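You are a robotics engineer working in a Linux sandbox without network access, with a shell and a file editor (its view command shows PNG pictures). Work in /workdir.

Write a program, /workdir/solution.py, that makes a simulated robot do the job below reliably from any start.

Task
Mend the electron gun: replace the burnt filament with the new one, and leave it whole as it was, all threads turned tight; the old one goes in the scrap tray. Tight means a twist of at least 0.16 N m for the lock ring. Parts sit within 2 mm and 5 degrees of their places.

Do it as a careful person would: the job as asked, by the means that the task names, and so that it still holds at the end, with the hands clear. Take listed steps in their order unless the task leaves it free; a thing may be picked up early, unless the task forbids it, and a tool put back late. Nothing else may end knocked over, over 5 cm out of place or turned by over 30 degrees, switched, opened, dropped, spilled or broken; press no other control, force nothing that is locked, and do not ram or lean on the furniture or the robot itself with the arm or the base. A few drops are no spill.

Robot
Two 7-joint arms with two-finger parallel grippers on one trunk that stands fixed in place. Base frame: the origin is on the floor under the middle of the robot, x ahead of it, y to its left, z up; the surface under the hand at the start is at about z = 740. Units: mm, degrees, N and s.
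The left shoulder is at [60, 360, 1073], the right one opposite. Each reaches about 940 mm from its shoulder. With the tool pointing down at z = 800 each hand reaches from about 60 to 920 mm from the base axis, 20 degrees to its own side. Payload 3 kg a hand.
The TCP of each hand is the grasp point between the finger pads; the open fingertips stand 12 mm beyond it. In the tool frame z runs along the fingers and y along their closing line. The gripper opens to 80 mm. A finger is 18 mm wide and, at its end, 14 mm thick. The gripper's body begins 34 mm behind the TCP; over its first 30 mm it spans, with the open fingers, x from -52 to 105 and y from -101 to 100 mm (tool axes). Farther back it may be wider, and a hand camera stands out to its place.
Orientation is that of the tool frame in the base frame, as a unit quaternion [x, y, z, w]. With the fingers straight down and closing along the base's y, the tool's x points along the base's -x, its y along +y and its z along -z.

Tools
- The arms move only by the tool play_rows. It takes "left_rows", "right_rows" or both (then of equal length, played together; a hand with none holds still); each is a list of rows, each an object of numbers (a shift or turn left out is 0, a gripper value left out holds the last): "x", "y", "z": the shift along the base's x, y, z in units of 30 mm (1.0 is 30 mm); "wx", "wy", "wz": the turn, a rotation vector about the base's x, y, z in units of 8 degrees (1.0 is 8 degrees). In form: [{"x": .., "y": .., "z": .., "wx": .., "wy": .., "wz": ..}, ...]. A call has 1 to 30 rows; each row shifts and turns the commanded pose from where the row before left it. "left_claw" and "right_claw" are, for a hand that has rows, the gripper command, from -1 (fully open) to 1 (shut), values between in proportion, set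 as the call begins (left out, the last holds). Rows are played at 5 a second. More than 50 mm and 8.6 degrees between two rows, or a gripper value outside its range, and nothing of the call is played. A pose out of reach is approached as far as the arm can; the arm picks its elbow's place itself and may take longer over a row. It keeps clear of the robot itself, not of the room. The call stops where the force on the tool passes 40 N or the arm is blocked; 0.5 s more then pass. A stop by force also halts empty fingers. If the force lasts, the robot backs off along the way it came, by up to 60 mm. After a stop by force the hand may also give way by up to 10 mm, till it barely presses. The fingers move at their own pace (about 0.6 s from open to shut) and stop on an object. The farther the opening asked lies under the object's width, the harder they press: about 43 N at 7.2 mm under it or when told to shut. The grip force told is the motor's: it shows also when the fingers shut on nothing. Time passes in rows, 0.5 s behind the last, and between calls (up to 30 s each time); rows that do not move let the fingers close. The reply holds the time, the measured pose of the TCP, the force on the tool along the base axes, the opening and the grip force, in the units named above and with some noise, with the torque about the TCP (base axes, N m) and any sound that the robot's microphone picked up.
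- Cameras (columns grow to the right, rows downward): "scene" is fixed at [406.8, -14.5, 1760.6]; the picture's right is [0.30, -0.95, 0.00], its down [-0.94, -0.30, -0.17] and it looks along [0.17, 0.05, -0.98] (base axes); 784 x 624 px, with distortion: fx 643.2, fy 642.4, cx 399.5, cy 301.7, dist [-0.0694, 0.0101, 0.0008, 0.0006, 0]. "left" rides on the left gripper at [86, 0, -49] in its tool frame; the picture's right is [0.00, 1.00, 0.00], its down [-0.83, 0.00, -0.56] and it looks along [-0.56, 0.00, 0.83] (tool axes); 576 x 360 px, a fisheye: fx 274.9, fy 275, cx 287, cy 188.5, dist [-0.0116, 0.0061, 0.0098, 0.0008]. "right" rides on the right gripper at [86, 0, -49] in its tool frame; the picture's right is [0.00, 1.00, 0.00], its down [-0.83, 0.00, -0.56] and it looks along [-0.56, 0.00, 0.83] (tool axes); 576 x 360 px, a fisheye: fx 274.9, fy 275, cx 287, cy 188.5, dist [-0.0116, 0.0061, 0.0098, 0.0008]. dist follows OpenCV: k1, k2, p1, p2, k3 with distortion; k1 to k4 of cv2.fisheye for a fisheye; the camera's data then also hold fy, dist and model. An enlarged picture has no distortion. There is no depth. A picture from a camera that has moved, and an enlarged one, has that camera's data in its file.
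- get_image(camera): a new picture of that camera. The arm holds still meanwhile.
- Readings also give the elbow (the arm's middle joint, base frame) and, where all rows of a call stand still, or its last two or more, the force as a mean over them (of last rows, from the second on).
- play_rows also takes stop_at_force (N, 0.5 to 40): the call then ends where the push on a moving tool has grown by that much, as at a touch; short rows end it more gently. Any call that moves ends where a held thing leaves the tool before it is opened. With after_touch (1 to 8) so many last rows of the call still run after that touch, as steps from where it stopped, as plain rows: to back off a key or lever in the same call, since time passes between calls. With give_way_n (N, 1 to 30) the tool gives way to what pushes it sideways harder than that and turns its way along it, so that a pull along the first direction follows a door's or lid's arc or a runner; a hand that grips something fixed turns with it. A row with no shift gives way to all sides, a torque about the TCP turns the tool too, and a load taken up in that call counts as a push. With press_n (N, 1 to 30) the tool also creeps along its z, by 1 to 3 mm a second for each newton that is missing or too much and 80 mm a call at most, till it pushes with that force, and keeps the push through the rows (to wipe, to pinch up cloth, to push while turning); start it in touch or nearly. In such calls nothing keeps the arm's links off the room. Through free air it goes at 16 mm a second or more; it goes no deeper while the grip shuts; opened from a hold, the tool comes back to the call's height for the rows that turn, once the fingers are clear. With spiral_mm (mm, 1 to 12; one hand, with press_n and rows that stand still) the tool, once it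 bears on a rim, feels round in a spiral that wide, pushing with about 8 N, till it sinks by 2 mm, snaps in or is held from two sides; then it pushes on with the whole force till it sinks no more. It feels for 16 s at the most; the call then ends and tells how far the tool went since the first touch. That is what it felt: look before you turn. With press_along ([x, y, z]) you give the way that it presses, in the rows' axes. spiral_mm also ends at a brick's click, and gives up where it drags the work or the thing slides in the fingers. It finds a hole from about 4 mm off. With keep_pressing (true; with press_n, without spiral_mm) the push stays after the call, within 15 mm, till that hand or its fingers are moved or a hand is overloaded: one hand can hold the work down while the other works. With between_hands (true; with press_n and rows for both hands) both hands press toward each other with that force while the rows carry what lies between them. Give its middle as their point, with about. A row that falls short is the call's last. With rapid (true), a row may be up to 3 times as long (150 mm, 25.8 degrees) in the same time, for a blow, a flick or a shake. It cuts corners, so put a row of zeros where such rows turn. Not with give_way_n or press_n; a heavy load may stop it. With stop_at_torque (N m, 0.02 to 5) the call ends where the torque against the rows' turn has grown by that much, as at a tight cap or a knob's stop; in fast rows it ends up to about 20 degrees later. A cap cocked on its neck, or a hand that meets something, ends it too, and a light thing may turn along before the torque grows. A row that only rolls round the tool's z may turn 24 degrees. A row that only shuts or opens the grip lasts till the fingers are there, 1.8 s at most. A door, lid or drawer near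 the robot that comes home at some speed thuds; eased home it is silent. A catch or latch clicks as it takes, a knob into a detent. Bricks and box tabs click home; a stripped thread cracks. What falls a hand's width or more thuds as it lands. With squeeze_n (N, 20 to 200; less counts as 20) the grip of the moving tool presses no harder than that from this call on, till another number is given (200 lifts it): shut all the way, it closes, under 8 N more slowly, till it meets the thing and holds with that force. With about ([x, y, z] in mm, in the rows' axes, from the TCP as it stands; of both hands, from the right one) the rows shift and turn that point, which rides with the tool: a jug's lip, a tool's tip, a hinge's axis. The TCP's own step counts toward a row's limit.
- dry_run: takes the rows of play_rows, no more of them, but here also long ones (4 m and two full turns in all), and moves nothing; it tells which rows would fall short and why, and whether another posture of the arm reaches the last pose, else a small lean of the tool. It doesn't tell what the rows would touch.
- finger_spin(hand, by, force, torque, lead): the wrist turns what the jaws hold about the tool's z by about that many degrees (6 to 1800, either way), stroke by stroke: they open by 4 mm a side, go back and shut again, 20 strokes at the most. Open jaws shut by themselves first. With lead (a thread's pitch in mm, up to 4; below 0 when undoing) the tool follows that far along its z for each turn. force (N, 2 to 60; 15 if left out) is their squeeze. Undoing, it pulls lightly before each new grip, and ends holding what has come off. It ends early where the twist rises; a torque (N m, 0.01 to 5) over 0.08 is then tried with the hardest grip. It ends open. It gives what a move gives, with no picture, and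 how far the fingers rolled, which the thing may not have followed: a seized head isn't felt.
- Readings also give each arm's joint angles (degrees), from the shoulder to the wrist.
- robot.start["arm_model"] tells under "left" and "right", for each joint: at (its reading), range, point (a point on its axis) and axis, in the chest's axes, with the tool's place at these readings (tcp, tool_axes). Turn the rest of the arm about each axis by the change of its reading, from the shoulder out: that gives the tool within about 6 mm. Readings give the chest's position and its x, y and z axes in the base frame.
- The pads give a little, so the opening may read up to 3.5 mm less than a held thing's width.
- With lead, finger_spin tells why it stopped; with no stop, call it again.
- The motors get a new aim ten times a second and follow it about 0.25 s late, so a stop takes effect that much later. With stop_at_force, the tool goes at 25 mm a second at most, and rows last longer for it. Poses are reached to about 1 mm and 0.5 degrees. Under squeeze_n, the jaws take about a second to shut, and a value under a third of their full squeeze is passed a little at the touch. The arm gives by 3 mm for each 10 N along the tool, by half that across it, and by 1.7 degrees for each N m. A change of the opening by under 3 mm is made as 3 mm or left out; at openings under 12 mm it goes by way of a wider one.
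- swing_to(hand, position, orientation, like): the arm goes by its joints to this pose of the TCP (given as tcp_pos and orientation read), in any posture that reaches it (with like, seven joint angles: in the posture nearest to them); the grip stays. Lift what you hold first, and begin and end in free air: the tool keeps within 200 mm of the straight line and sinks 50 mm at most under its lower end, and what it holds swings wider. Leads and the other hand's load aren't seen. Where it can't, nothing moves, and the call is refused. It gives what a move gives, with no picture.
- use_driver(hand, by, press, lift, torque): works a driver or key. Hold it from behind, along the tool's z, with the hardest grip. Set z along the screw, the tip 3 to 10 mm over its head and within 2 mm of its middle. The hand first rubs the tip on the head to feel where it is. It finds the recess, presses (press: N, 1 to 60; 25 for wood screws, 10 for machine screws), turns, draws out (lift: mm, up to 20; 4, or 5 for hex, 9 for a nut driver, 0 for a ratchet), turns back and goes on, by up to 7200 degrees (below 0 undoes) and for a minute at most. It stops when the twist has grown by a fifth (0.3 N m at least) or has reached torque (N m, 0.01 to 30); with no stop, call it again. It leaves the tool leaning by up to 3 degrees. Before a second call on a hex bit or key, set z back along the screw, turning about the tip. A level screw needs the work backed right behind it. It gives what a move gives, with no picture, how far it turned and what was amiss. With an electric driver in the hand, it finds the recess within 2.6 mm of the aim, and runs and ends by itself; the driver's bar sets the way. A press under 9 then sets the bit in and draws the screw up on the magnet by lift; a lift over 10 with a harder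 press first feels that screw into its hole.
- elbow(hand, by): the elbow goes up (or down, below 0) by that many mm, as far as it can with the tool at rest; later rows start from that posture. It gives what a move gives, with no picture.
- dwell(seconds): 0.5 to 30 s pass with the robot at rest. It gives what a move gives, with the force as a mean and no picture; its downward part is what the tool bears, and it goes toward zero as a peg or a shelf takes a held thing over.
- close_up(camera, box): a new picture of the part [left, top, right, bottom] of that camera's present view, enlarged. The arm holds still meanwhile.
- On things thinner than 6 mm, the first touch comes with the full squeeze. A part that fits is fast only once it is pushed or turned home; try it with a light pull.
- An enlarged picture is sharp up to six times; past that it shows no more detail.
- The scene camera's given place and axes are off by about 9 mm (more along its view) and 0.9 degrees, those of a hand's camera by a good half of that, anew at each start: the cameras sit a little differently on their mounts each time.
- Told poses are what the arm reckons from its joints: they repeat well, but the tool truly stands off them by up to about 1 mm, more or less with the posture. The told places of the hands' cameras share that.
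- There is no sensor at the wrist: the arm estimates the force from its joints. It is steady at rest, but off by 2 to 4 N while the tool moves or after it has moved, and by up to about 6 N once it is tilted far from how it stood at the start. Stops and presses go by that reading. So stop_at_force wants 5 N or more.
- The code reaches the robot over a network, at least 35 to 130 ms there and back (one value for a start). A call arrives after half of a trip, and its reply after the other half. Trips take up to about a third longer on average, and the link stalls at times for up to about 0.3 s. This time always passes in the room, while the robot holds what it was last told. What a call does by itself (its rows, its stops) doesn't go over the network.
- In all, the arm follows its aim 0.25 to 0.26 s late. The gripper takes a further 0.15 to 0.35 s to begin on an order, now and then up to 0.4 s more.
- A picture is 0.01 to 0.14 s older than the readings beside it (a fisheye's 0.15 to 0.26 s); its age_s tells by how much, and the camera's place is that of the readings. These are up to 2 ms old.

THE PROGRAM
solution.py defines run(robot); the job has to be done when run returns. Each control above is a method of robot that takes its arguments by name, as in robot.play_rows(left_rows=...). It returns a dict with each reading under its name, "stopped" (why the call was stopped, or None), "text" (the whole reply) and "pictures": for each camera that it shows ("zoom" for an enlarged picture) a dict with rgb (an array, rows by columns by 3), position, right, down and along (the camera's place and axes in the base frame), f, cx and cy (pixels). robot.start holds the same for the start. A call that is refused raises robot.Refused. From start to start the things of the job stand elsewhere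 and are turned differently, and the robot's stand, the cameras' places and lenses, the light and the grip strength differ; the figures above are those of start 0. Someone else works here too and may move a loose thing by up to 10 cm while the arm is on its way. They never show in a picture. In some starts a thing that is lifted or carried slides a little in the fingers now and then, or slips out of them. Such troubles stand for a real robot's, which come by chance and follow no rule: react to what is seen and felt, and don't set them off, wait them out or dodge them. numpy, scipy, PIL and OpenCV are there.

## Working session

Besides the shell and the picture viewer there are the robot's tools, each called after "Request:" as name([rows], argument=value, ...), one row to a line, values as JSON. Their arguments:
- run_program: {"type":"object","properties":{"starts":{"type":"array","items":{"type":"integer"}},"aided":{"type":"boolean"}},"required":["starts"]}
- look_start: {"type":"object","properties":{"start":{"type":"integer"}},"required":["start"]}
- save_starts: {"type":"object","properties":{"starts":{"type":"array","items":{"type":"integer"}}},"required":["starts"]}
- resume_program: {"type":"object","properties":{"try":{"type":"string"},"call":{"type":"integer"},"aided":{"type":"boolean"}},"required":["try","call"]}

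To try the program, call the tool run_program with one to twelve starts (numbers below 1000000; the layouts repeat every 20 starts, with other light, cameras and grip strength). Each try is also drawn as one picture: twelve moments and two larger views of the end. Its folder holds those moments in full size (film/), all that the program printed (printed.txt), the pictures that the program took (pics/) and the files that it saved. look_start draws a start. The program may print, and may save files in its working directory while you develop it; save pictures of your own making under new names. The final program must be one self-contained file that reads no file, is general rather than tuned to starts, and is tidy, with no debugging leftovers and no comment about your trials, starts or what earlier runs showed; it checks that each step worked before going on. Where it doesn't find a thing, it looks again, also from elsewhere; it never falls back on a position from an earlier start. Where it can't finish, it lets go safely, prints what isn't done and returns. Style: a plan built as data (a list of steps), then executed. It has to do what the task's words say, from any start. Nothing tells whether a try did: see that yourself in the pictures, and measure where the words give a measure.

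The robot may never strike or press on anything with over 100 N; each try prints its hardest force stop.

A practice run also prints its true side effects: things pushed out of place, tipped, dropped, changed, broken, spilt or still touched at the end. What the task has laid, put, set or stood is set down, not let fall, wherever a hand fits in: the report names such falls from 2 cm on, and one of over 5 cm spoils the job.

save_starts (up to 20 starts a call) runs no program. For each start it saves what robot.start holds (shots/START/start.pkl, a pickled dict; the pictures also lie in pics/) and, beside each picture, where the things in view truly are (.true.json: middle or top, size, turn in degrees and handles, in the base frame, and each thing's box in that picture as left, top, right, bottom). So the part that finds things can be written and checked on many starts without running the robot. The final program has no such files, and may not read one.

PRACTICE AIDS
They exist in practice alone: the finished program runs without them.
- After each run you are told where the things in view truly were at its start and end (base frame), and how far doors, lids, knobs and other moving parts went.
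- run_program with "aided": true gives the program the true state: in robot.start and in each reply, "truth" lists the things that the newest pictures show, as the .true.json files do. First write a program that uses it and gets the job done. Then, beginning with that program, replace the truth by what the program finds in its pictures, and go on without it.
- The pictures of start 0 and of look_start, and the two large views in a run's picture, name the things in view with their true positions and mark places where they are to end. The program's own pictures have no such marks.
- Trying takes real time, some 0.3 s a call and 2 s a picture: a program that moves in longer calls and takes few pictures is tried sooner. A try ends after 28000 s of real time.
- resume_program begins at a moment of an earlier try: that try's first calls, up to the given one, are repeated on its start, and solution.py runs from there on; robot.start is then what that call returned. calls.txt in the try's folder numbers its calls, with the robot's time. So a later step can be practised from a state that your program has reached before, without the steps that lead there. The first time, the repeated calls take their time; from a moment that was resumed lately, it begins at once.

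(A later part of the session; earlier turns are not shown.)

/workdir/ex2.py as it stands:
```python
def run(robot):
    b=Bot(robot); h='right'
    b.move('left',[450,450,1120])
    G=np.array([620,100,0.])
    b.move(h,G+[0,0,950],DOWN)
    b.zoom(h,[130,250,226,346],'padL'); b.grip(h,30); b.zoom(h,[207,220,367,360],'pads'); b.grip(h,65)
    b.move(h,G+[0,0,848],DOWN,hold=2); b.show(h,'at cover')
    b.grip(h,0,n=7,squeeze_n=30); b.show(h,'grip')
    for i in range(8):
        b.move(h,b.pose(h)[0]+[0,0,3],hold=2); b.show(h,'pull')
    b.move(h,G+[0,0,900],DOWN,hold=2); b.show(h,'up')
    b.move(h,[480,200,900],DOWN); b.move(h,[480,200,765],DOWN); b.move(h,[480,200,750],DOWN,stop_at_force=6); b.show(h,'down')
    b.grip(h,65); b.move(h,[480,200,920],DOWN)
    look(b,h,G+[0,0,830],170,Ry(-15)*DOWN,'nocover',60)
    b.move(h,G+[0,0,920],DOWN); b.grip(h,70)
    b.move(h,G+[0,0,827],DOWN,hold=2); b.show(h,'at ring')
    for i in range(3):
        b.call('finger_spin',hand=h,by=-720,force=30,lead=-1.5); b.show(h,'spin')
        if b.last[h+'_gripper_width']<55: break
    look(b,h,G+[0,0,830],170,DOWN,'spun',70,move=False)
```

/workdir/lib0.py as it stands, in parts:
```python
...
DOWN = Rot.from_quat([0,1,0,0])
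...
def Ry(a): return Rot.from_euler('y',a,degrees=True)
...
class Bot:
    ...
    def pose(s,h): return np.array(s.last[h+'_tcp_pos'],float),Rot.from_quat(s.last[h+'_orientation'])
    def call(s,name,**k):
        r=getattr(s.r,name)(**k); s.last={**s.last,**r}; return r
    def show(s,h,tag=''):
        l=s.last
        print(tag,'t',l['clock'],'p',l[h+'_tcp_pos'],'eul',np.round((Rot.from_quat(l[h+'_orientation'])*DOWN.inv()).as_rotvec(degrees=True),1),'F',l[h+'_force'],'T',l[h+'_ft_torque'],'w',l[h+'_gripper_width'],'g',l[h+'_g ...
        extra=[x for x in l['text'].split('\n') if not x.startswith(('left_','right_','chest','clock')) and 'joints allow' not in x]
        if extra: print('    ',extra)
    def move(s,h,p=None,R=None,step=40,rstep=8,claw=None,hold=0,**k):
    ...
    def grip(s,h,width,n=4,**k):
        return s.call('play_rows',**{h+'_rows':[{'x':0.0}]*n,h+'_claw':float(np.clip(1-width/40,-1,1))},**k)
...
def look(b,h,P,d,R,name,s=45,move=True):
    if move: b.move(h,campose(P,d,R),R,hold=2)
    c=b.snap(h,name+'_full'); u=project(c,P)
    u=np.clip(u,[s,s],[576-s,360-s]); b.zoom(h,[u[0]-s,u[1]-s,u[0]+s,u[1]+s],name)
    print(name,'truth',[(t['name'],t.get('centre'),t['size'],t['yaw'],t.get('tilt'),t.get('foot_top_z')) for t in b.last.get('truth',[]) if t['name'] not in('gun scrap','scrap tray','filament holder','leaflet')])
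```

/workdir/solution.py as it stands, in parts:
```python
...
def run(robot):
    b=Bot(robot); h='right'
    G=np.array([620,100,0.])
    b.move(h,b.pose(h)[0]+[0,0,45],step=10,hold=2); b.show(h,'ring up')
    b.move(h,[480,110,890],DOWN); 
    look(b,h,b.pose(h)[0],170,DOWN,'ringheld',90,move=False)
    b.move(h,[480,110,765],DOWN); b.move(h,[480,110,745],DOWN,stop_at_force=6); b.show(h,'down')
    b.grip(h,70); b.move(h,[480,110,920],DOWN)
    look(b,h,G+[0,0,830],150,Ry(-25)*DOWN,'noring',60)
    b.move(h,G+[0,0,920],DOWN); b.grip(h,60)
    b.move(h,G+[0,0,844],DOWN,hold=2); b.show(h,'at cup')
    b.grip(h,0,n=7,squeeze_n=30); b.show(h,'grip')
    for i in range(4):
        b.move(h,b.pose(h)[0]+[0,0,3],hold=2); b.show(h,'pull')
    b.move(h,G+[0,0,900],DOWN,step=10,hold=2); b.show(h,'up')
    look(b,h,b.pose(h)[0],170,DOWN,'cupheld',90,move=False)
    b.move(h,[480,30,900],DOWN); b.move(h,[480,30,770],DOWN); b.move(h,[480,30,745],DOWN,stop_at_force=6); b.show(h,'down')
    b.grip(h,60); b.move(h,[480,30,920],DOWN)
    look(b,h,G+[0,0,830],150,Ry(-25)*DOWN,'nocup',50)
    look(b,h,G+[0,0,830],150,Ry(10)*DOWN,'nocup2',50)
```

View /workdir/tmp/b.png

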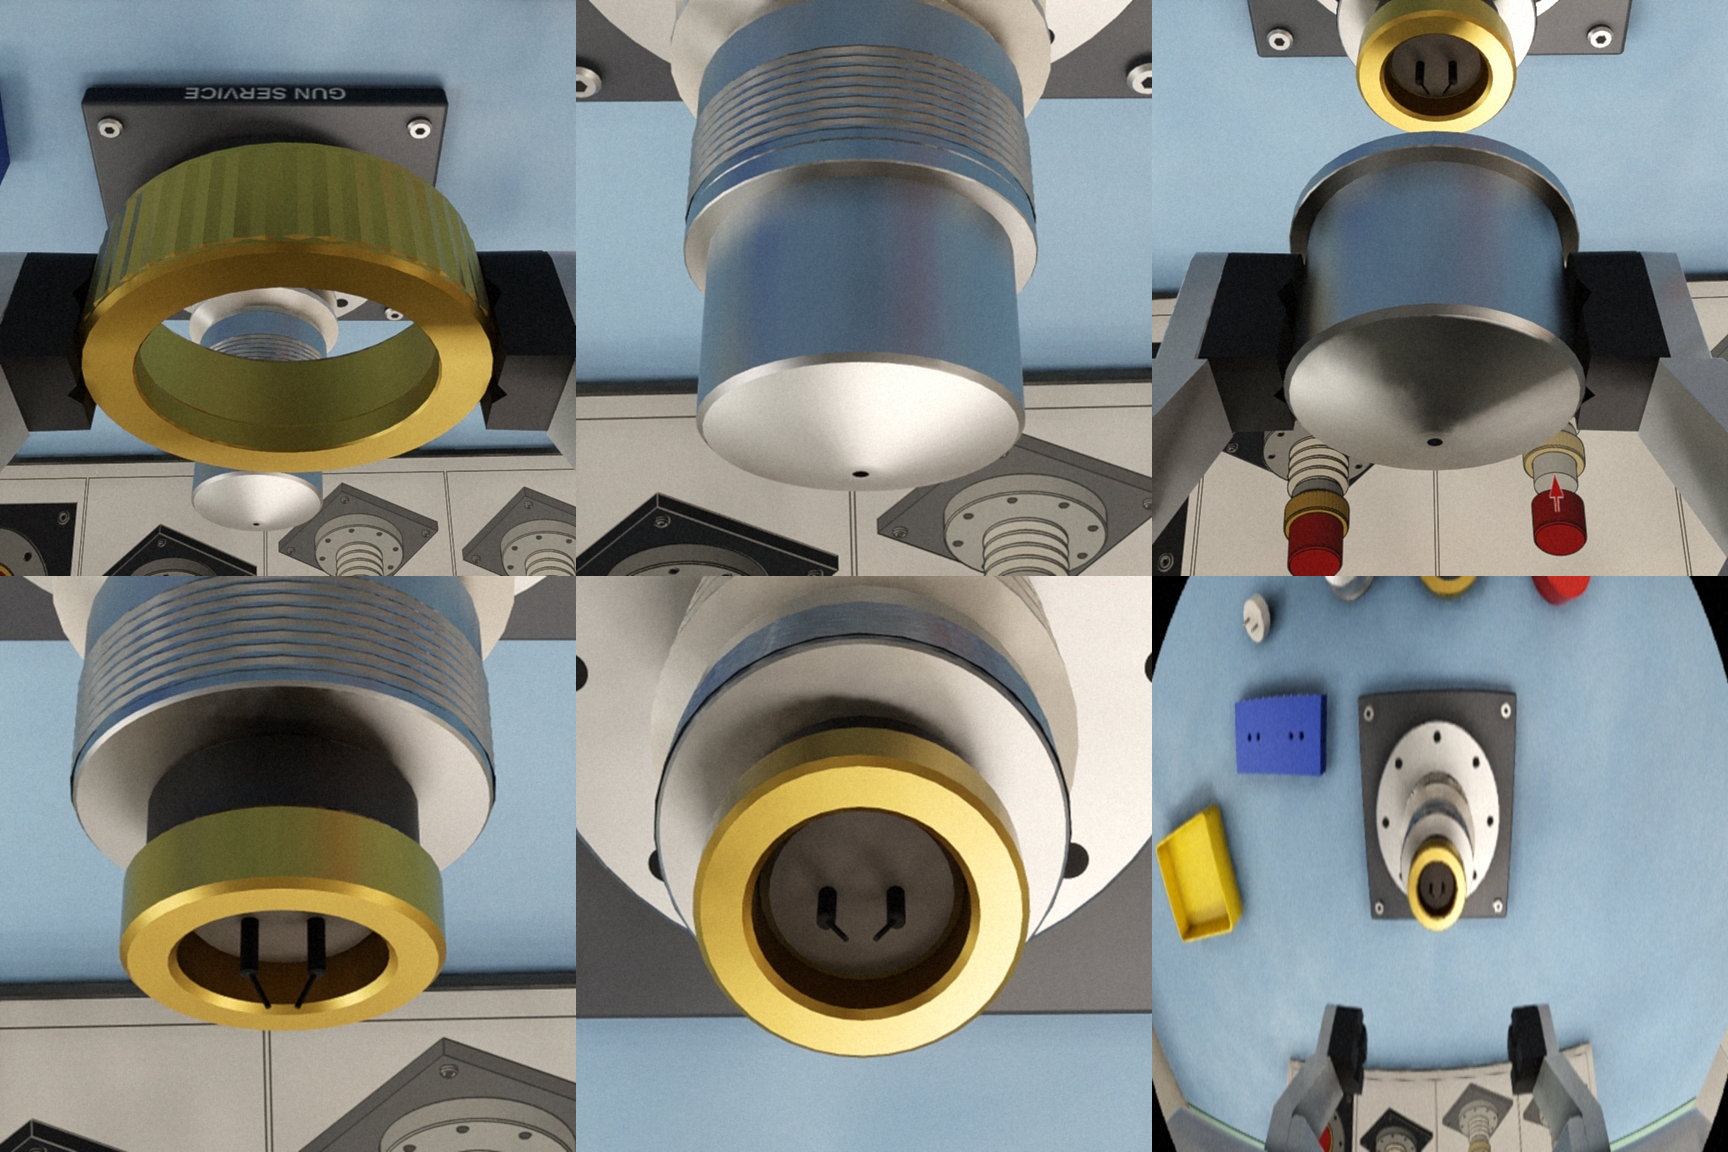

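```bash
cd /workdir; python3 - <<'EOF'
s=open('lib0.py').read()
s=s.replace("'stop',l['stopped'])","'stop',(l['stopped'] or '')[:60])").replace("and 'joints allow' not in x","and 'joints allow' not in x and not x.startswith('stopped')")
s=s.replace("""[(t['name'],t.get('centre'),t['size'],t['yaw'],t.get('tilt'),t.get('foot_top_z')) for""","""[(t['name'][:6],t.get('centre'),t['yaw'],t.get('tilt')) for""")
open('lib0.py','w').write(s)
EOF
cat > ex4.py <<'EOF'
def run(robot):
    b=Bot(robot); h='right'
    G=np.array([620,100,0.])
    b.move(h,G+[0,0,920],DOWN); b.grip(h,50)
    b.move(h,G+[0,0,843],DOWN,hold=2); b.show(h,'at spacer')
    b.grip(h,0,n=7,squeeze_n=25); b.show(h,'grip')
    for i in range(2):
        b.move(h,b.pose(h)[0]+[0,0,3],hold=2); b.show(h,'pull')
    b.move(h,G+[0,0,900],DOWN,step=10,hold=2)
    look(b,h,b.pose(h)[0],170,DOWN,'spheld',70,move=False)
    b.move(h,[400,100,900],DOWN); b.move(h,[400,100,765],DOWN); b.move(h,[400,100,745],DOWN,stop_at_force=6); b.show(h,'down')
    b.grip(h,50); b.move(h,[400,100,920],DOWN)
    look(b,h,G+[0,0,832],130,Ry(-35)*DOWN,'burnt',45)
    b.move(h,G+[0,0,920],DOWN); b.grip(h,45)
    b.move(h,G+[0,0,837.5],DOWN,hold=2); b.show(h,'at fil')
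    b.grip(h,0,n=7,squeeze_n=30); b.show(h,'grip')
    for i in range(8):
        b.move(h,b.pose(h)[0]+[0,0,1.5],hold=3); b.show(h,'pull')
    look(b,h,b.pose(h)[0]-[0,0,8],170,DOWN,'filheld0',70,move=False)
    b.move(h,G+[0,0,900],DOWN,step=10,hold=2)
    look(b,h,b.pose(h)[0]-[0,0,8],170,DOWN,'filheld',70,move=False)
    b.move(h,[654,-195,900],DOWN); b.move(h,[654,-195,775],DOWN); b.move(h,[654,-195,750],DOWN,stop_at_force=6); b.show(h,'down')
    b.grip(h,45); b.move(h,[654,-195,920],DOWN)
    look(b,h,G+[0,0,824],140,Ry(0)*DOWN,'socket',50)
    look(b,h,G+[0,0,824],140,Ry(25)*DOWN,'socket2',50)
EOF
cat lib0.py ex4.py > solution.py
```

```text
(no output)
```

Request:
resume_program(try="runs/006_start0", call=62, aided=true)

```text
start 0: the program crashed; ended at 255 s after 43 calls; force stops 1, the hardest at 40 N; side effects: none; picture: runs/007_start0/film.png
truly, at the start (base frame, mm): new filament middle [495.0, -60.0, 751.0], turned 58.0 degrees; dust cover middle [620.0, 100.0, 846.0], turned -90.0 degrees; lock ring middle [620.0, 100.0, 823.0], turned -90.0 degrees; gun scrap top [654.0, -195.0, 744.0], turned -81.0 degrees; scrap tray middle [654.0, -195.0, 753.0], turned -81.0 degrees; filament holder middle [567.0, -46.0, 747.0], turned -97.0 degrees
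truly, at the end (base frame, mm): new filament middle [495.0, -60.0, 751.0], turned 58.0 degrees; spacer ring middle [399.0, 99.0, 744.0], turned -91.0 degrees; grid cup middle [480.0, 30.0, 755.0], turned -90.0 degrees; dust cover middle [480.0, 201.0, 754.0], turned -90.0 degrees; lock ring middle [481.0, 109.0, 748.0], turned -71.0 degrees; burnt filament middle [654.0, -196.0, 757.0], turned -90.0 degrees; gun scrap top [654.0, -195.0, 744.0], turned -81.0 degrees; filament holder middle [567.0, -46.0, 747.0], turned -97.0 degrees; leaflet middle [922.0, 99.0, 873.0], turned -87.0 degrees; scrap tray middle [654.0, -195.0, 753.0], turned -81.0 degrees
100.0, 841.0], -90.0, 0)]
filheld truth [('new fi', [495.0, -60.0, 751.0], 58.0, 144), ('spacer', [399.0, 99.0, 744.0], -91.0, 0), ('grid c', [480.0, 30.0, 755.0], -90.0, 0), ('dust c', [480.0, 201.0, 754.0], -90.0, 0), ('lock r', [481.0, 109.0, 748.0], -71.0, 0), ('burnt ', [619.0, 100.0, 892.0], -90.0, 1)]
down t 246.7 p [654.4, -195.9, 765.6] eul [-0.1  0.   0.1] F [-0.7, -0.4, -1.0] T [0.02, 0.03, 0.26] w 27.1 g 25.1 stop stopped in row 1 (right hand): the force on the tool changed
     ['stops so far: 1, the hardest at 40 N']
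socket truth [('new fi', [495.0, -60.0, 751.0], 58.0, 144), ('grid c', [480.0, 30.0, 755.0], -90.0, 0), ('dust c', [480.0, 201.0, 754.0], -90.0, 0), ('lock r', [481.0, 109.0, 748.0], -71.0, 0), ('burnt ', [654.0, -196.0, 757.0], -90.0, 0)]
clock: 254.9
left_tcp_pos: [450.3, 449.9, 1120.1]
left_orientation: [0.0, 1.0, 0.0, 0.0]
left_force: [-0.8, 1.6, -0.9]
left_ft_torque: [-0.19, -0.24, -0.03]
left_gripper_width: 79.9
left_grasp_force: 0.1
left_joint angles: [-4.5, -28.3, -7.4, 139.4, -3.7, 68.7, -9.7]
left_elbow: [-18.1, 364.9, 1389.8]
right_tcp_pos: [649.8, 99.4, 884.3]
right_orientation: [0.001, 0.986, -0.001, -0.168]
right_force: [0.3, 0.5, -0.4]
right_ft_torque: [-0.05, 0.38, 0.03]
right_gripper_width: 44.9
right_grasp_force: 0.1
right_joint angles: [30.4, 70.9, 14.1, 31.4, -1.9, 94.0, 37.2]
right_elbow: [329.9, -177.9, 1101.0]
right hand out of reach, approached as far as the arm can: row 4 (row 4: the arm is stretched; short by 7.0 mm and 6.0 degrees)
right joints allow a turn about the tool's z of: [80.0, -250.0]
chest position: [0.1, 0.0, 1072.9]
chest axes: [[1.0, 0.0, -0.0001], [0.0, 1.0, -0.0001], [0.0001, 0.0001, 1.0]]
stops so far: 1, the hardest at 40 N
Traceback (most recent call last):
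  File "solution.py", line 91, in run
    look(b,h,G+[0,0,824],140,Ry(25)*DOWN,'socket2',50)
    ~~~~^^^^^^^^^^^^^^^^^^^^^^^^^^^^^^^^^^^^^^^^^^^^^^
  File "solution.py", line 63, in look
    if move: b.move(h,campose(P,d,R),R,hold=2)
             ~~~~~~^^^^^^^^^^^^^^^^^^^^^^^^^^^
  File "solution.py", line 34, in move
    if 'out of reach' in s.last['text']: print(s.last['text']); raise RuntimeError('reach')
                                                                ^^^^^^^^^^^^^^^^^^^^^^^^^^^
RuntimeError: reach
```

```bash
cd /workdir/runs/007_start0; cut -c1-170 printed.txt | head -24; tail -45 calls.txt | tr '\n' ';'; python3 -c "
import cv2,numpy as np
a=[cv2.resize(cv2.imread(f'{k}.png'),(576,576)) for k in ['spheld','burnt','filheld0','filheld','socket','socket_full']]
cv2.imwrite('/workdir/tmp/b.png',np.vstack([np.hstack(a[:3]),np.hstack(a[3:])]))
"
```

```text
at spacer t 199.5 p [620.7, 100.1, 842.5] eul [ 0.1 -0.3  0.3] F [0.8, 0.0, -1.8] T [-0.22, 0.17, 0.04] w 49.8 g 0.0 stop 
grip t 202.3 p [620.7, 100.0, 842.7] eul [ 0.1 -0.3  0.3] F [0.8, 0.1, -1.8] T [-0.23, 0.17, 0.04] w 31.4 g 22.7 stop 
pull t 203.6 p [620.6, 100.2, 845.6] eul [ 0.1 -0.3  0.3] F [1.1, -0.3, -0.9] T [-0.1, 0.16, 0.06] w 31.4 g 23.0 stop 
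pull t 204.8 p [620.8, 100.2, 848.8] eul [ 0.1 -0.3  0.3] F [1.7, 0.0, -1.9] T [0.11, 0.36, 0.13] w 31.4 g 23.4 stop 
spheld truth [('new fi', [495.0, -60.0, 751.0], 58.0, 144), ('spacer', [619.0, 100.0, 894.0], -90.0, 0), ('grid c', [480.0, 30.0, 755.0], -90.0, 0), ('dust c', [480.0, 20
down t 212.1 p [399.7, 99.4, 752.2] eul [ 0.   0.1 -0.1] F [0.8, -0.8, -2.7] T [-0.02, 0.2, 0.14] w 31.4 g 22.8 stop stopped in row 1 (right hand): the force on the tool 
     ['stops so far: 1, the hardest at 40 N']
burnt truth [('new fi', [495.0, -60.0, 751.0], 58.0, 144), ('grid c', [480.0, 30.0, 755.0], -90.0, 0), ('dust c', [480.0, 201.0, 754.0], -90.0, 0), ('lock r', [481.0, 109
at fil t 223.2 p [620.8, 100.1, 838.0] eul [ 0.1  0.5 -0.1] F [1.0, -1.0, -3.0] T [0.01, 0.11, -0.11] w 45.2 g 0.0 stop 
     ['stops so far: 1, the hardest at 40 N']
grip t 226.1 p [620.8, 100.1, 838.1] eul [ 0.1  0.5 -0.1] F [1.0, -1.1, -3.1] T [0.01, 0.11, -0.1] w 27.1 g 25.8 stop 
     ['stops so far: 1, the hardest at 40 N']
pull t 227.5 p [620.5, 100.3, 839.1] eul [ 0.1  0.5 -0.1] F [1.1, -0.6, -3.4] T [-0.11, 0.05, -0.09] w 27.1 g 26.5 stop 
     ['stops so far: 1, the hardest at 40 N']
pull t 228.9 p [620.7, 100.0, 841.1] eul [ 0.1  0.5 -0.1] F [0.9, -0.8, -2.9] T [-0.05, 0.15, -0.07] w 27.1 g 26.0 stop 
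     ['stops so far: 1, the hardest at 40 N']
pull t 230.3 p [620.5, 100.1, 841.9] eul [ 0.1  0.5 -0.1] F [0.6, -0.8, -3.0] T [-0.04, 0.14, 0.11] w 27.1 g 25.6 stop 
     ['stops so far: 1, the hardest at 40 N']
pull t 231.8 p [620.6, 99.8, 844.2] eul [ 0.1  0.5 -0.1] F [0.2, 0.4, -3.3] T [-0.13, 0.13, 0.21] w 27.1 g 26.0 stop 
     ['stops so far: 1, the hardest at 40 N']
pull t 233.2 p [620.5, 99.9, 845.2] eul [ 0.1  0.5 -0.1] F [-0.2, 0.7, -2.8] T [-0.07, 0.15, 0.11] w 27.1 g 25.4 stop 
     ['stops so far: 1, the hardest at 40 N']
pull t 234.6 p [620.3, 99.9, 847.2] eul [ 0.1  0.5 -0.1] F [-0.4, -0.5, -2.3] T [0.08, 0.09, 0.12] w 27.1 g 25.5 stop 
     ['stops so far: 1, the hardest at 40 N']
61 193.2 s close_up;62 195.2 s play_rows;63 196.3 s play_rows;64 198.1 s play_rows;65 199.5 s play_rows;66 202.3 s play_rows;67 203.6 s play_rows;68 204.8 s play_rows;69 207.0 s play_rows;70 207.1 s get_image;71 207.3 s close_up;72 209.3 s play_rows;73 210.7 s play_rows;74 212.1 s play_rows;75 214.0 s play_rows;76 215.8 s play_rows;77 217.9 s play_rows;78 218.0 s get_image;79 218.1 s close_up;80 219.8 s play_rows;81 221.6 s play_rows;82 223.2 s play_rows;83 226.1 s play_rows;84 227.5 s play_rows;85 228.9 s play_rows;86 230.3 s play_rows;87 231.8 s play_rows;88 233.2 s play_rows;89 234.6 s play_rows;90 236.1 s play_rows;91 237.5 s play_rows;92 237.6 s get_image;93 237.7 s close_up;94 239.8 s play_rows;95 239.9 s get_image;96 240.0 s close_up;97 243.1 s play_rows;98 245.2 s play_rows;99 246.7 s play_rows;100 248.5 s play_rows;101 249.9 s play_rows;102 252.5 s play_rows;103 252.6 s get_image;104 252.8 s close_up;105 254.9 s play_rows;
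```

View /workdir/tmp/b.png

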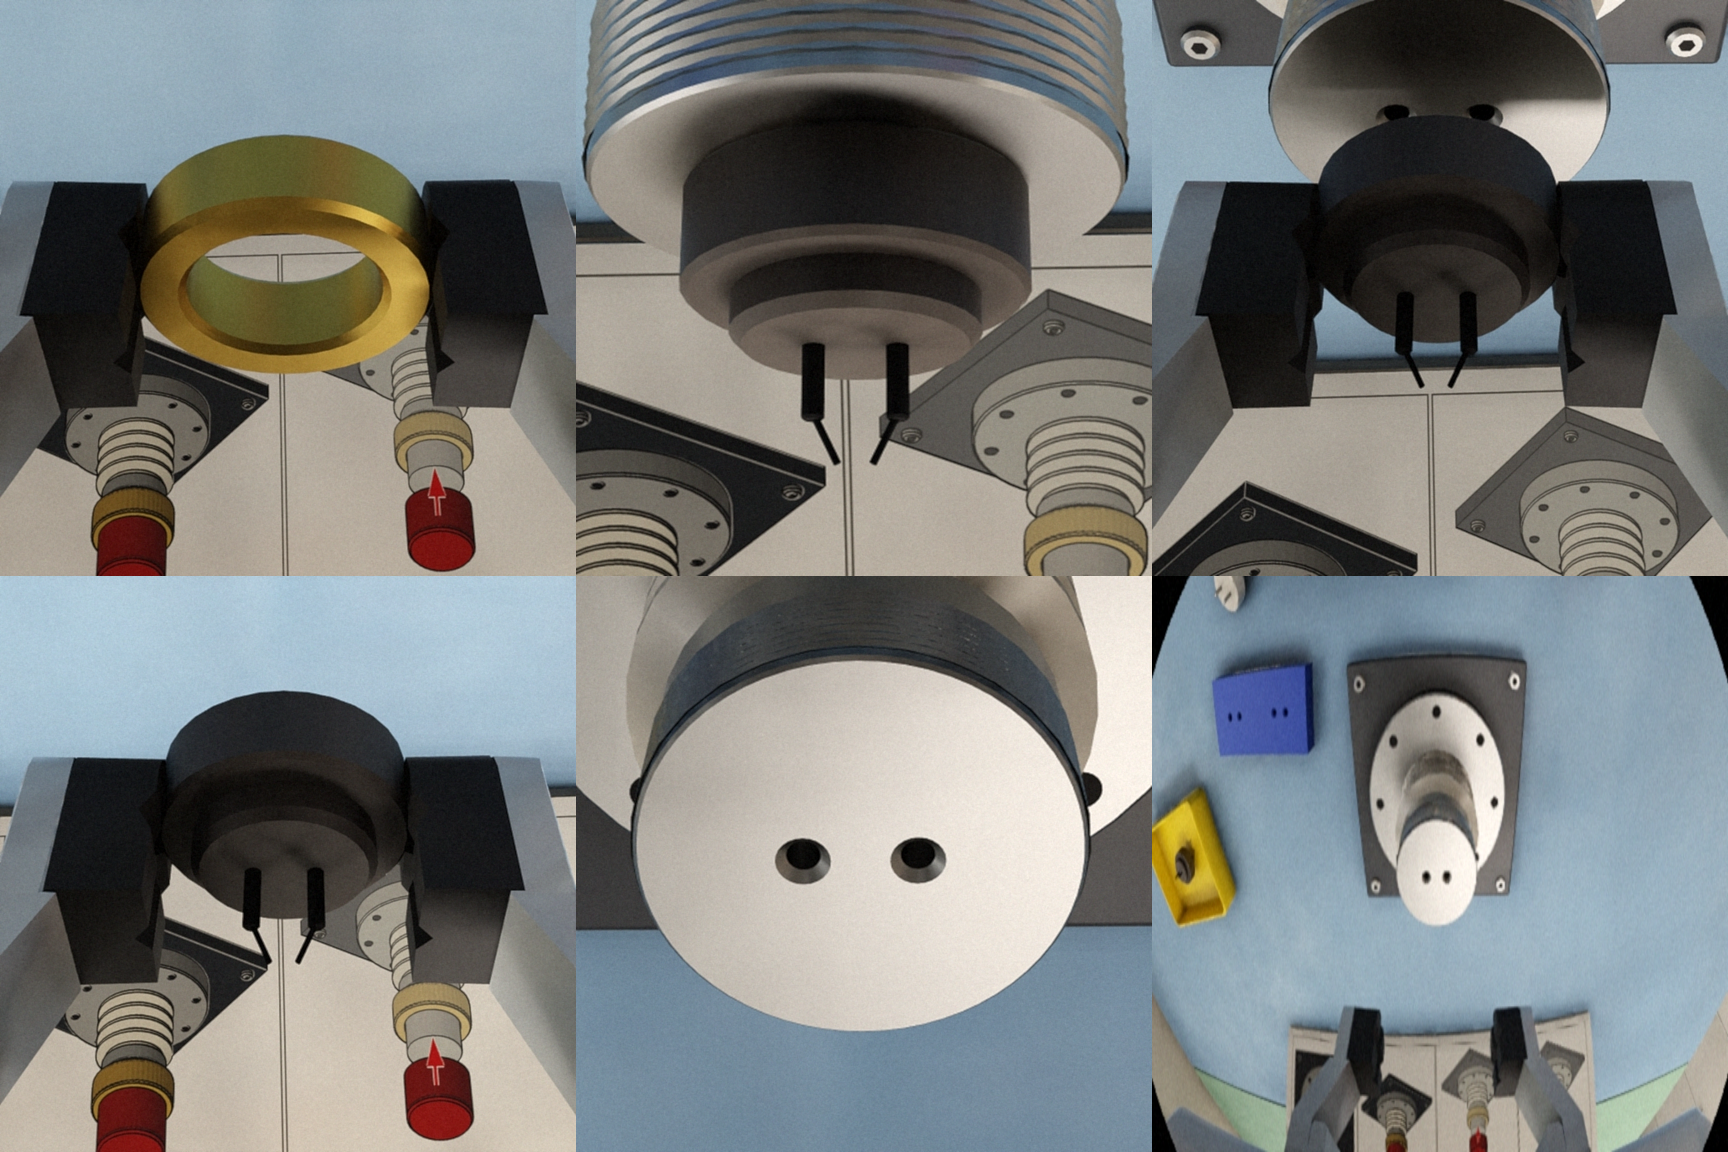

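View /workdir/tmp/a.png

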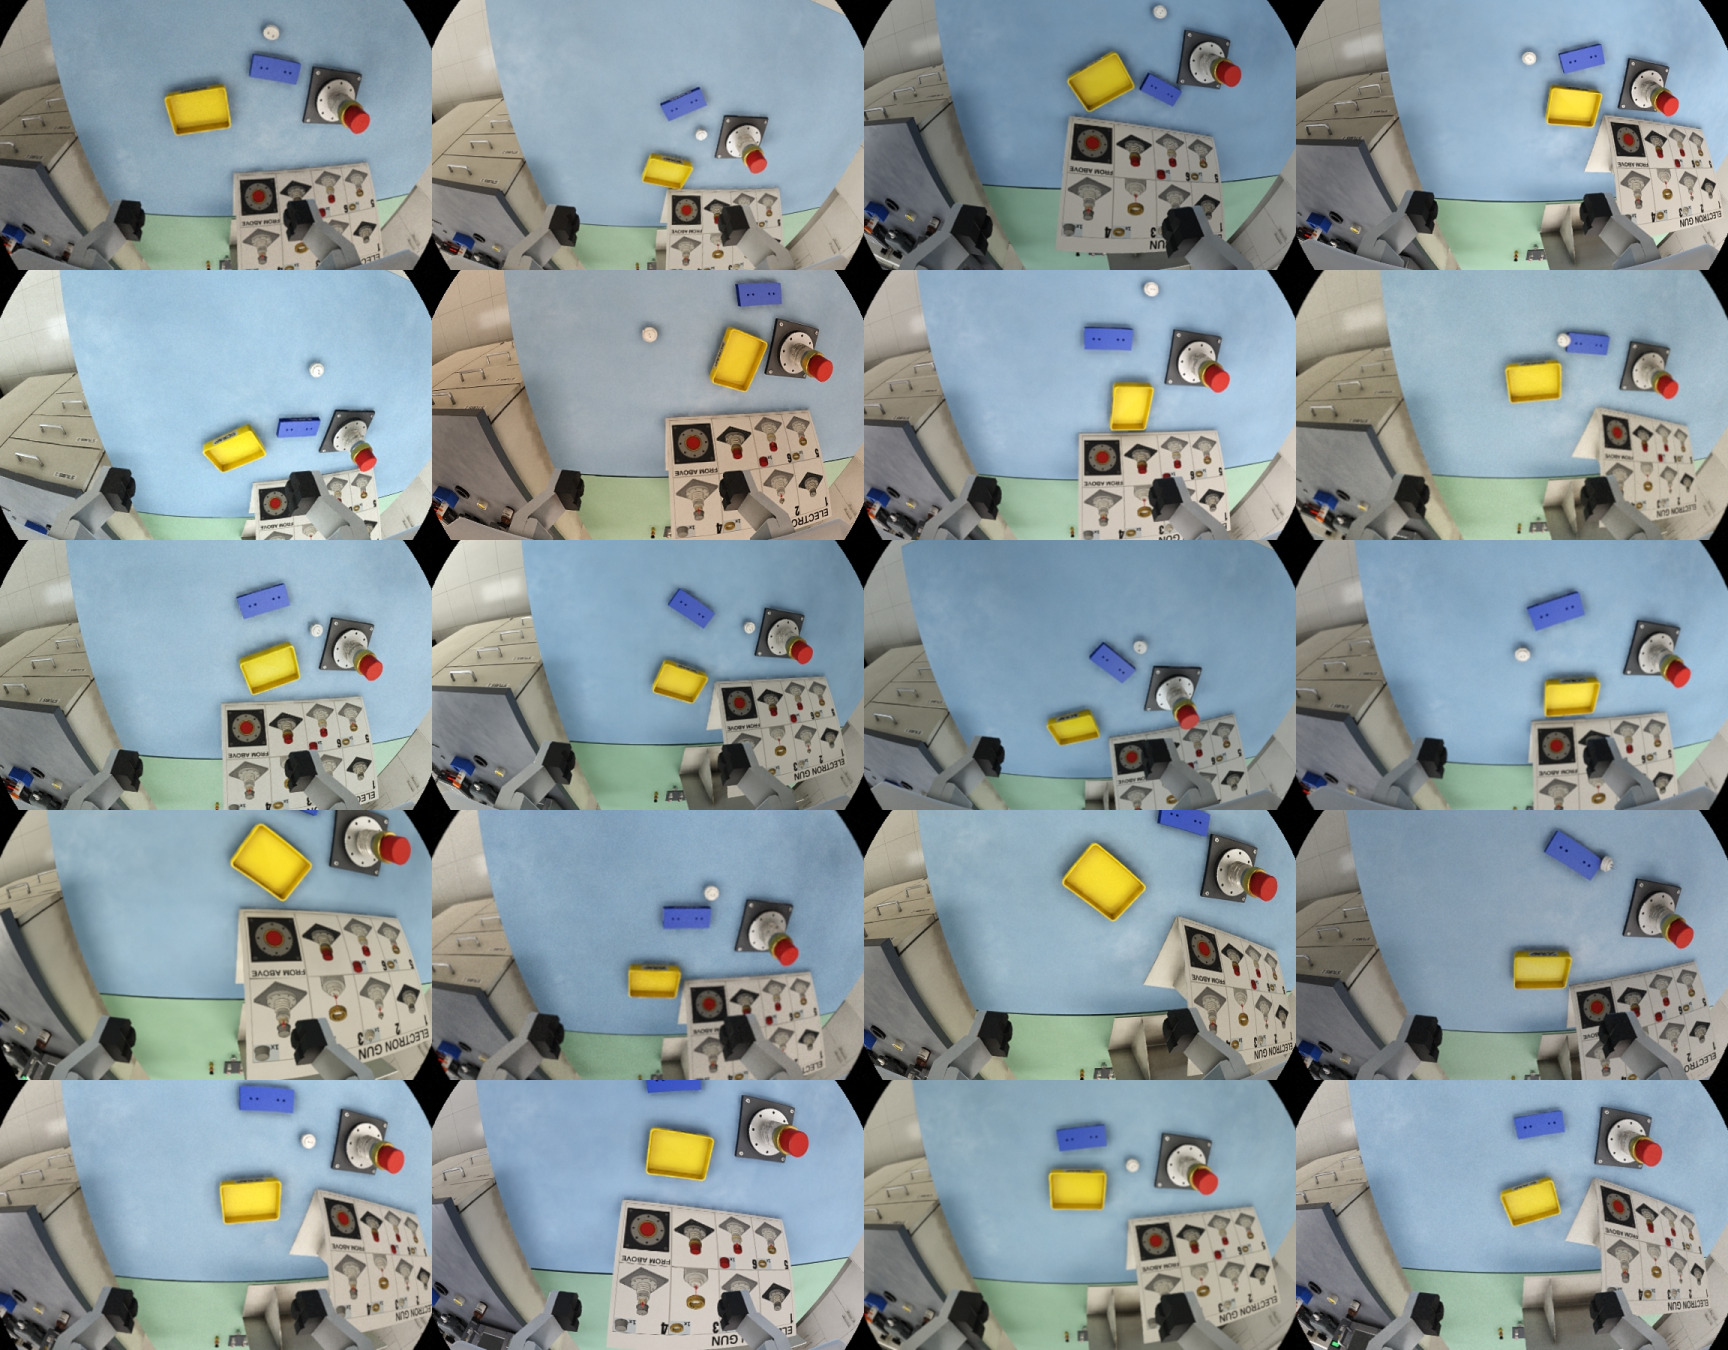

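```bash
cd /workdir; python3 - <<'EOF'
s=open('lib0.py').read()
s=s.replace("not x.startswith('stopped')","not x.startswith(('stopped in','stops so'))")
s+='''
def err(b,h,p,R):
    q,S=b.pose(h); return np.round(q-p,1).tolist(),np.round((S*R.inv()).as_rotvec(degrees=True),2).tolist()
def settle(b,h,p,R=DOWN,n=3,pr=False,tol=.25):
    p=np.array(p,float)
    for i in range(n):
        b.move(h,p,R,hold=1)
        e=err(b,h,p,R)
        if pr: print('   settle',e)
        if np.abs(e[0]).max()<tol and not pr: break
'''
open('lib0.py','w').write(s)
EOF
cat > ex5.py <<'EOF'
def run(robot):
    b=Bot(robot); h='right'
    b.call('dwell',seconds=0.5)
    G=np.array([620,100,0.])
    for p in ([600,0,900],[500,-100,860]):
        print('target',p); settle(b,h,p,DOWN,4,True)
    def take(p,z,w,dx=0):
        b.move(h,[p[0],p[1],900],DOWN); b.grip(h,w); settle(b,h,[p[0]+dx,p[1],z+10]); b.move(h,[p[0]+dx,p[1],z],DOWN,hold=1); b.grip(h,0,n=7,squeeze_n=30); b.show(h,'grip')
        b.move(h,[p[0]+dx,p[1],900],DOWN)
    def put(z0,z1,w,dx=0):
        b.move(h,G+[0,0,900]); settle(b,h,G+[dx,0,z0])
        b.move(h,G+[dx,0,z1],DOWN,step=1,stop_at_force=6); b.show(h,'in')
    def free(w):
        b.grip(h,w); b.move(h,G+[0,0,900],DOWN)
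    take([654,-196],765,45); put(848,835,45); free(45)
    take([399,99],753,50,dx=2); look(b,h,b.pose(h)[0],170,DOWN,'spheld',70,move=False)
    put(852,840,50,dx=1); free(50)
    take([480,30],760,60); put(872,842,60,dx=1); free(60)
    take([480.5,109.3],753.5,70); look(b,h,b.pose(h)[0],170,DOWN,'ringheld',90,move=False)
    put(872,828,70)
    look(b,h,b.pose(h)[0],170,DOWN,'ringon',90,move=False)
    for i in range(3):
        b.call('finger_spin',hand=h,by=1800,force=20,lead=1.5,torque=0.25); b.show(h,'spin')
        look(b,h,b.pose(h)[0],170,DOWN,'ringspun%d'%i,90,move=False)
        if b.last['stopped']: break
EOF
cat lib0.py ex5.py > solution.py
```

```text
(no output)
```

Request:
resume_program(try="runs/007_start0", call=102, aided=true)

```text
start 0: the program ran to its end; ended at 469 s after 83 calls; force stops 1, the hardest at 40 N; side effects: none; picture: runs/008_start0/film.png
truly, at the start (base frame, mm): new filament middle [495.0, -60.0, 751.0], turned 58.0 degrees; dust cover middle [620.0, 100.0, 846.0], turned -90.0 degrees; lock ring middle [620.0, 100.0, 823.0], turned -90.0 degrees; gun scrap top [654.0, -195.0, 744.0], turned -81.0 degrees; scrap tray middle [654.0, -195.0, 753.0], turned -81.0 degrees; filament holder middle [567.0, -46.0, 747.0], turned -97.0 degrees
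truly, at the end (base frame, mm): new filament middle [495.0, -60.0, 751.0], turned 58.0 degrees; spacer ring middle [620.0, 100.0, 838.0], turned -90.0 degrees; grid cup middle [620.0, 100.0, 840.0], turned -90.0 degrees; dust cover middle [480.0, 201.0, 754.0], turned -90.0 degrees; lock ring middle [620.0, 100.0, 823.0], turned -83.0 degrees; burnt filament middle [620.0, 100.0, 830.0], turned -90.0 degrees; gun scrap top [654.0, -195.0, 744.0], turned -81.0 degrees; filament holder middle [567.0, -46.0, 747.0], turned -97.0 degrees; leaflet middle [922.0, 99.0, 873.0], turned -87.0 degrees; scrap tray middle [654.0, -195.0, 753.0], turned -81.0 degrees
8, 3.7] T [0.24, 0.05, 0.2] w 37.6 g 25.0 stop 
grip t 348.2 p [480.6, 109.5, 754.1] eul [-0.1  0.2  0.3] F [0.4, -0.5, -2.1] T [-0.02, 0.03, 0.33] w 52.8 g 26.4 stop 
ringheld truth [('new fi', [495.0, -60.0, 751.0], 58.0, 144), ('spacer', [620.0, 100.0, 838.0], -90.0, 0), ('grid c', [621.0, 100.0, 840.0], -90.0, 0), ('dust c', [480.0, 201.0, 754.0], -90.0, 0), ('lock r', [481.0, 109.0, 894.0], -71.0, 0), ('burnt ', [620.0, 100.0, 830.0], -90.0, 0)]
in t 364.0 p [620.1, 100.0, 834.0] eul [ 0.  -0.3  0.1] F [0.2, -0.6, -2.2] T [0.14, 0.26, 0.27] w 52.5 g 25.2 stop stopped in row 12 (right hand): the force on the tool change
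ringon truth [('new fi', [495.0, -60.0, 751.0], 58.0, 144), ('spacer', [620.0, 100.0, 838.0], -90.0, 0), ('grid c', [620.0, 100.0, 840.0], -90.0, 0), ('dust c', [480.0, 201.0, 754.0], -90.0, 0), ('lock r', [620.0, 100.0, 828.0], -72.0, 0), ('burnt ', [620.0, 100.0, 830.0], -90.0, 0)]
spin t 428.0 p [620.1, 99.8, 829.9] eul [  0.7  -0.2 -80.9] F [-0.2, 0.6, -1.6] T [-0.23, 0.01, 0.17] w 67.3 g 0.1 stop 
     ['fingers rolled: 980.0', 'strokes: 6']
ringspun0 truth [('new fi', [495.0, -60.0, 751.0], 58.0, 144), ('spacer', [620.0, 100.0, 838.0], -90.0, 0), ('grid c', [620.0, 100.0, 840.0], -90.0, 0), ('dust c', [480.0, 201.0, 754.0], -90.0, 0), ('lock r', [620.0, 100.0, 824.0], 25.0, 0), ('burnt ', [620.0, 100.0, 830.0], -90.0, 0)]
spin t 453.6 p [619.9, 99.8, 829.4] eul [-0.2 -1.1 67.2] F [-0.5, -0.3, -1.2] T [-0.01, 0.07, 0.22] w 67.0 g 0.0 stop the twist at the wrist rose to the torque asked for
     ['fingers rolled: 87.0', 'strokes: 3', 'stopped: the twist at the wrist rose to the torque asked for']
ringspun1 truth [('new fi', [495.0, -60.0, 751.0], 58.0, 144), ('spacer', [620.0, 100.0, 838.0], -90.0, 0), ('grid c', [620.0, 100.0, 840.0], -90.0, 0), ('dust c', [480.0, 201.0, 754.0], -90.0, 0), ('lock r', [620.0, 100.0, 823.0], -68.0, 0), ('burnt ', [620.0, 100.0, 830.0], -90.0, 0)]
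spin t 468.4 p [619.8, 99.8, 829.4] eul [-0.4 -0.6 50.8] F [1.2, 0.7, -2.0] T [-0.07, 0.35, 0.01] w 66.3 g 0.0 stop the twist at the wrist rose to the torque asked for
     ['fingers rolled: 16.0', 'strokes: 2', 'stopped: the twist at the wrist rose to the torque asked for']
ringspun2 truth [('new fi', [495.0, -60.0, 751.0], 58.0, 144), ('spacer', [620.0, 100.0, 838.0], -90.0, 0), ('grid c', [620.0, 100.0, 840.0], -90.0, 0), ('dust c', [480.0, 201.0, 754.0], -90.0, 0), ('lock r', [620.0, 100.0, 823.0], -83.0, 0), ('burnt ', [620.0, 100.0, 830.0], -90.0, 0)]
```

```bash
cd /workdir; cut -c1-260 $(ls -d runs/*|tail -1)/printed.txt
```

```text
target [600, 0, 900]
   settle ([-0.3, 0.0, 0.2], [0.23, -0.11, -0.23])
   settle ([-0.1, -0.1, 0.6], [-0.34, 0.23, 0.11])
   settle ([1.2, 0.4, -0.8], [-0.34, 0.23, 0.11])
   settle ([0.1, 0.3, 0.4], [0.34, -0.23, 0.11])
target [500, -100, 860]
   settle ([-0.1, -0.6, -0.3], [-0.11, -0.11, -0.46])
   settle ([-0.3, 0.5, -0.2], [-0.11, -0.11, 0.11])
   settle ([-0.1, -0.6, -0.3], [0.34, 0.0, 0.11])
   settle ([-0.3, 0.5, 1.0], [-0.34, 0.46, 0.11])
grip t 273.5 p [654.0, -195.9, 765.0] eul [0.  0.  0.3] F [0.5, -1.0, -0.5] T [0.1, 0.21, 0.14] w 26.7 g 28.3 stop 
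in t 282.8 p [620.8, 100.3, 837.4] eul [ 0.   0.  -0.2] F [-1.5, -0.3, 2.0] T [-0.11, 0.13, 0.18] w 26.7 g 28.7 stop 
grip t 296.8 p [400.8, 98.5, 752.8] eul [0.3 0.2 0.1] F [-0.3, 0.3, -1.3] T [0.06, 0.06, 0.3] w 31.0 g 28.9 stop 
spheld truth [('new fi', [495.0, -60.0, 751.0], 58.0, 144), ('spacer', [399.0, 99.0, 892.0], -91.0, 1), ('grid c', [480.0, 30.0, 755.0], -90.0, 0), ('dust c', [480.0, 201.0, 754.0], -90.0, 0), ('lock r', [481.0, 109.0, 748.0], -71.0, 0), ('burnt ', [620.0, 100
in t 306.7 p [621.3, 99.4, 845.6] eul [ 0.2 -0.1 -0.2] F [0.8, -1.5, -0.8] T [0.16, 0.17, 0.38] w 31.0 g 28.7 stop stopped in row 11 (right hand): the force on the tool change
grip t 320.8 p [480.0, 29.3, 760.1] eul [ 0.  -0.3  0.1] F [-0.6, 0.4, -1.6] T [0.12, -0.04, 0.14] w 37.6 g 25.5 stop 
in t 334.1 p [620.9, 100.0, 844.2] eul [ 0.  -0.2  0.3] F [-1.9, -2.8, 3.7] T [0.24, 0.05, 0.2] w 37.6 g 25.0 stop 
grip t 348.2 p [480.6, 109.5, 754.1] eul [-0.1  0.2  0.3] F [0.4, -0.5, -2.1] T [-0.02, 0.03, 0.33] w 52.8 g 26.4 stop 
ringheld truth [('new fi', [495.0, -60.0, 751.0], 58.0, 144), ('spacer', [620.0, 100.0, 838.0], -90.0, 0), ('grid c', [621.0, 100.0, 840.0], -90.0, 0), ('dust c', [480.0, 201.0, 754.0], -90.0, 0), ('lock r', [481.0, 109.0, 894.0], -71.0, 0), ('burnt ', [620.0,
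in t 364.0 p [620.1, 100.0, 834.0] eul [ 0.  -0.3  0.1] F [0.2, -0.6, -2.2] T [0.14, 0.26, 0.27] w 52.5 g 25.2 stop stopped in row 12 (right hand): the force on the tool change
ringon truth [('new fi', [495.0, -60.0, 751.0], 58.0, 144), ('spacer', [620.0, 100.0, 838.0], -90.0, 0), ('grid c', [620.0, 100.0, 840.0], -90.0, 0), ('dust c', [480.0, 201.0, 754.0], -90.0, 0), ('lock r', [620.0, 100.0, 828.0], -72.0, 0), ('burnt ', [620.0, 1
spin t 428.0 p [620.1, 99.8, 829.9] eul [  0.7  -0.2 -80.9] F [-0.2, 0.6, -1.6] T [-0.23, 0.01, 0.17] w 67.3 g 0.1 stop 
     ['fingers rolled: 980.0', 'strokes: 6']
ringspun0 truth [('new fi', [495.0, -60.0, 751.0], 58.0, 144), ('spacer', [620.0, 100.0, 838.0], -90.0, 0), ('grid c', [620.0, 100.0, 840.0], -90.0, 0), ('dust c', [480.0, 201.0, 754.0], -90.0, 0), ('lock r', [620.0, 100.0, 824.0], 25.0, 0), ('burnt ', [620.0,
spin t 453.6 p [619.9, 99.8, 829.4] eul [-0.2 -1.1 67.2] F [-0.5, -0.3, -1.2] T [-0.01, 0.07, 0.22] w 67.0 g 0.0 stop the twist at the wrist rose to the torque asked for
     ['fingers rolled: 87.0', 'strokes: 3', 'stopped: the twist at the wrist rose to the torque asked for']
ringspun1 truth [('new fi', [495.0, -60.0, 751.0], 58.0, 144), ('spacer', [620.0, 100.0, 838.0], -90.0, 0), ('grid c', [620.0, 100.0, 840.0], -90.0, 0), ('dust c', [480.0, 201.0, 754.0], -90.0, 0), ('lock r', [620.0, 100.0, 823.0], -68.0, 0), ('burnt ', [620.0
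spin t 468.4 p [619.8, 99.8, 829.4] eul [-0.4 -0.6 50.8] F [1.2, 0.7, -2.0] T [-0.07, 0.35, 0.01] w 66.3 g 0.0 stop the twist at the wrist rose to the torque asked for
     ['fingers rolled: 16.0', 'strokes: 2', 'stopped: the twist at the wrist rose to the torque asked for']
ringspun2 truth [('new fi', [495.0, -60.0, 751.0], 58.0, 144), ('spacer', [620.0, 100.0, 838.0], -90.0, 0), ('grid c', [620.0, 100.0, 840.0], -90.0, 0), ('dust c', [480.0, 201.0, 754.0], -90.0, 0), ('lock r', [620.0, 100.0, 823.0], -83.0, 0), ('burnt ', [620.0
```

```bash
cd /workdir; grep -n spin runs/008_start0/calls.txt; cat > ex6.py <<'EOF'
def run(robot):
    b=Bot(robot); h='right'
    b.call('dwell',seconds=0.5)
    def rows(h,r,n=1,hold=0,**k): b.call('play_rows',**{h+'_rows':[r]*n+[{'x':0.}]*hold},**k)
    def pr(h): 
        p,R=b.pose(h); return p.tolist(),np.round((R*DOWN.inv()).as_rotvec(degrees=True),2).tolist()
    for d,n in ((0.01,1),(0.3,1),(1,1),(1,5)):
        print('step',d,n)
        for i in range(5):
            rows('left',{'z':-d/30},n); print('  ',pr('left'))
    b.grip(h,0,n=7,squeeze_n=200); b.show(h,'grip')
    for i in range(50):
        rows(h,{'wz':-6/8,'z':-6/360*1.5/30},1,hold=1)
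        l=b.last; print(i,round((b.pose(h)[1]*DOWN.inv()).as_euler('zyx',degrees=True)[0],1),l[h+'_ft_torque'][2],l[h+'_force'][2],l[h+'_grasp_force'],[x for x in l['text'].split('\n') if 'sound' in x or 'crack' in x or 'reach' in x])
        if 'crack' in l['text']: break
    look(b,h,b.pose(h)[0],170,DOWN,'ringspun',90,move=False)
EOF
cat lib0.py ex6.py > solution.py
```

```text
29:29 90.9 s finger_spin
30:30 150.0 s finger_spin
177:177 428.0 s finger_spin
180:180 453.6 s finger_spin
183:183 468.4 s finger_spin
```

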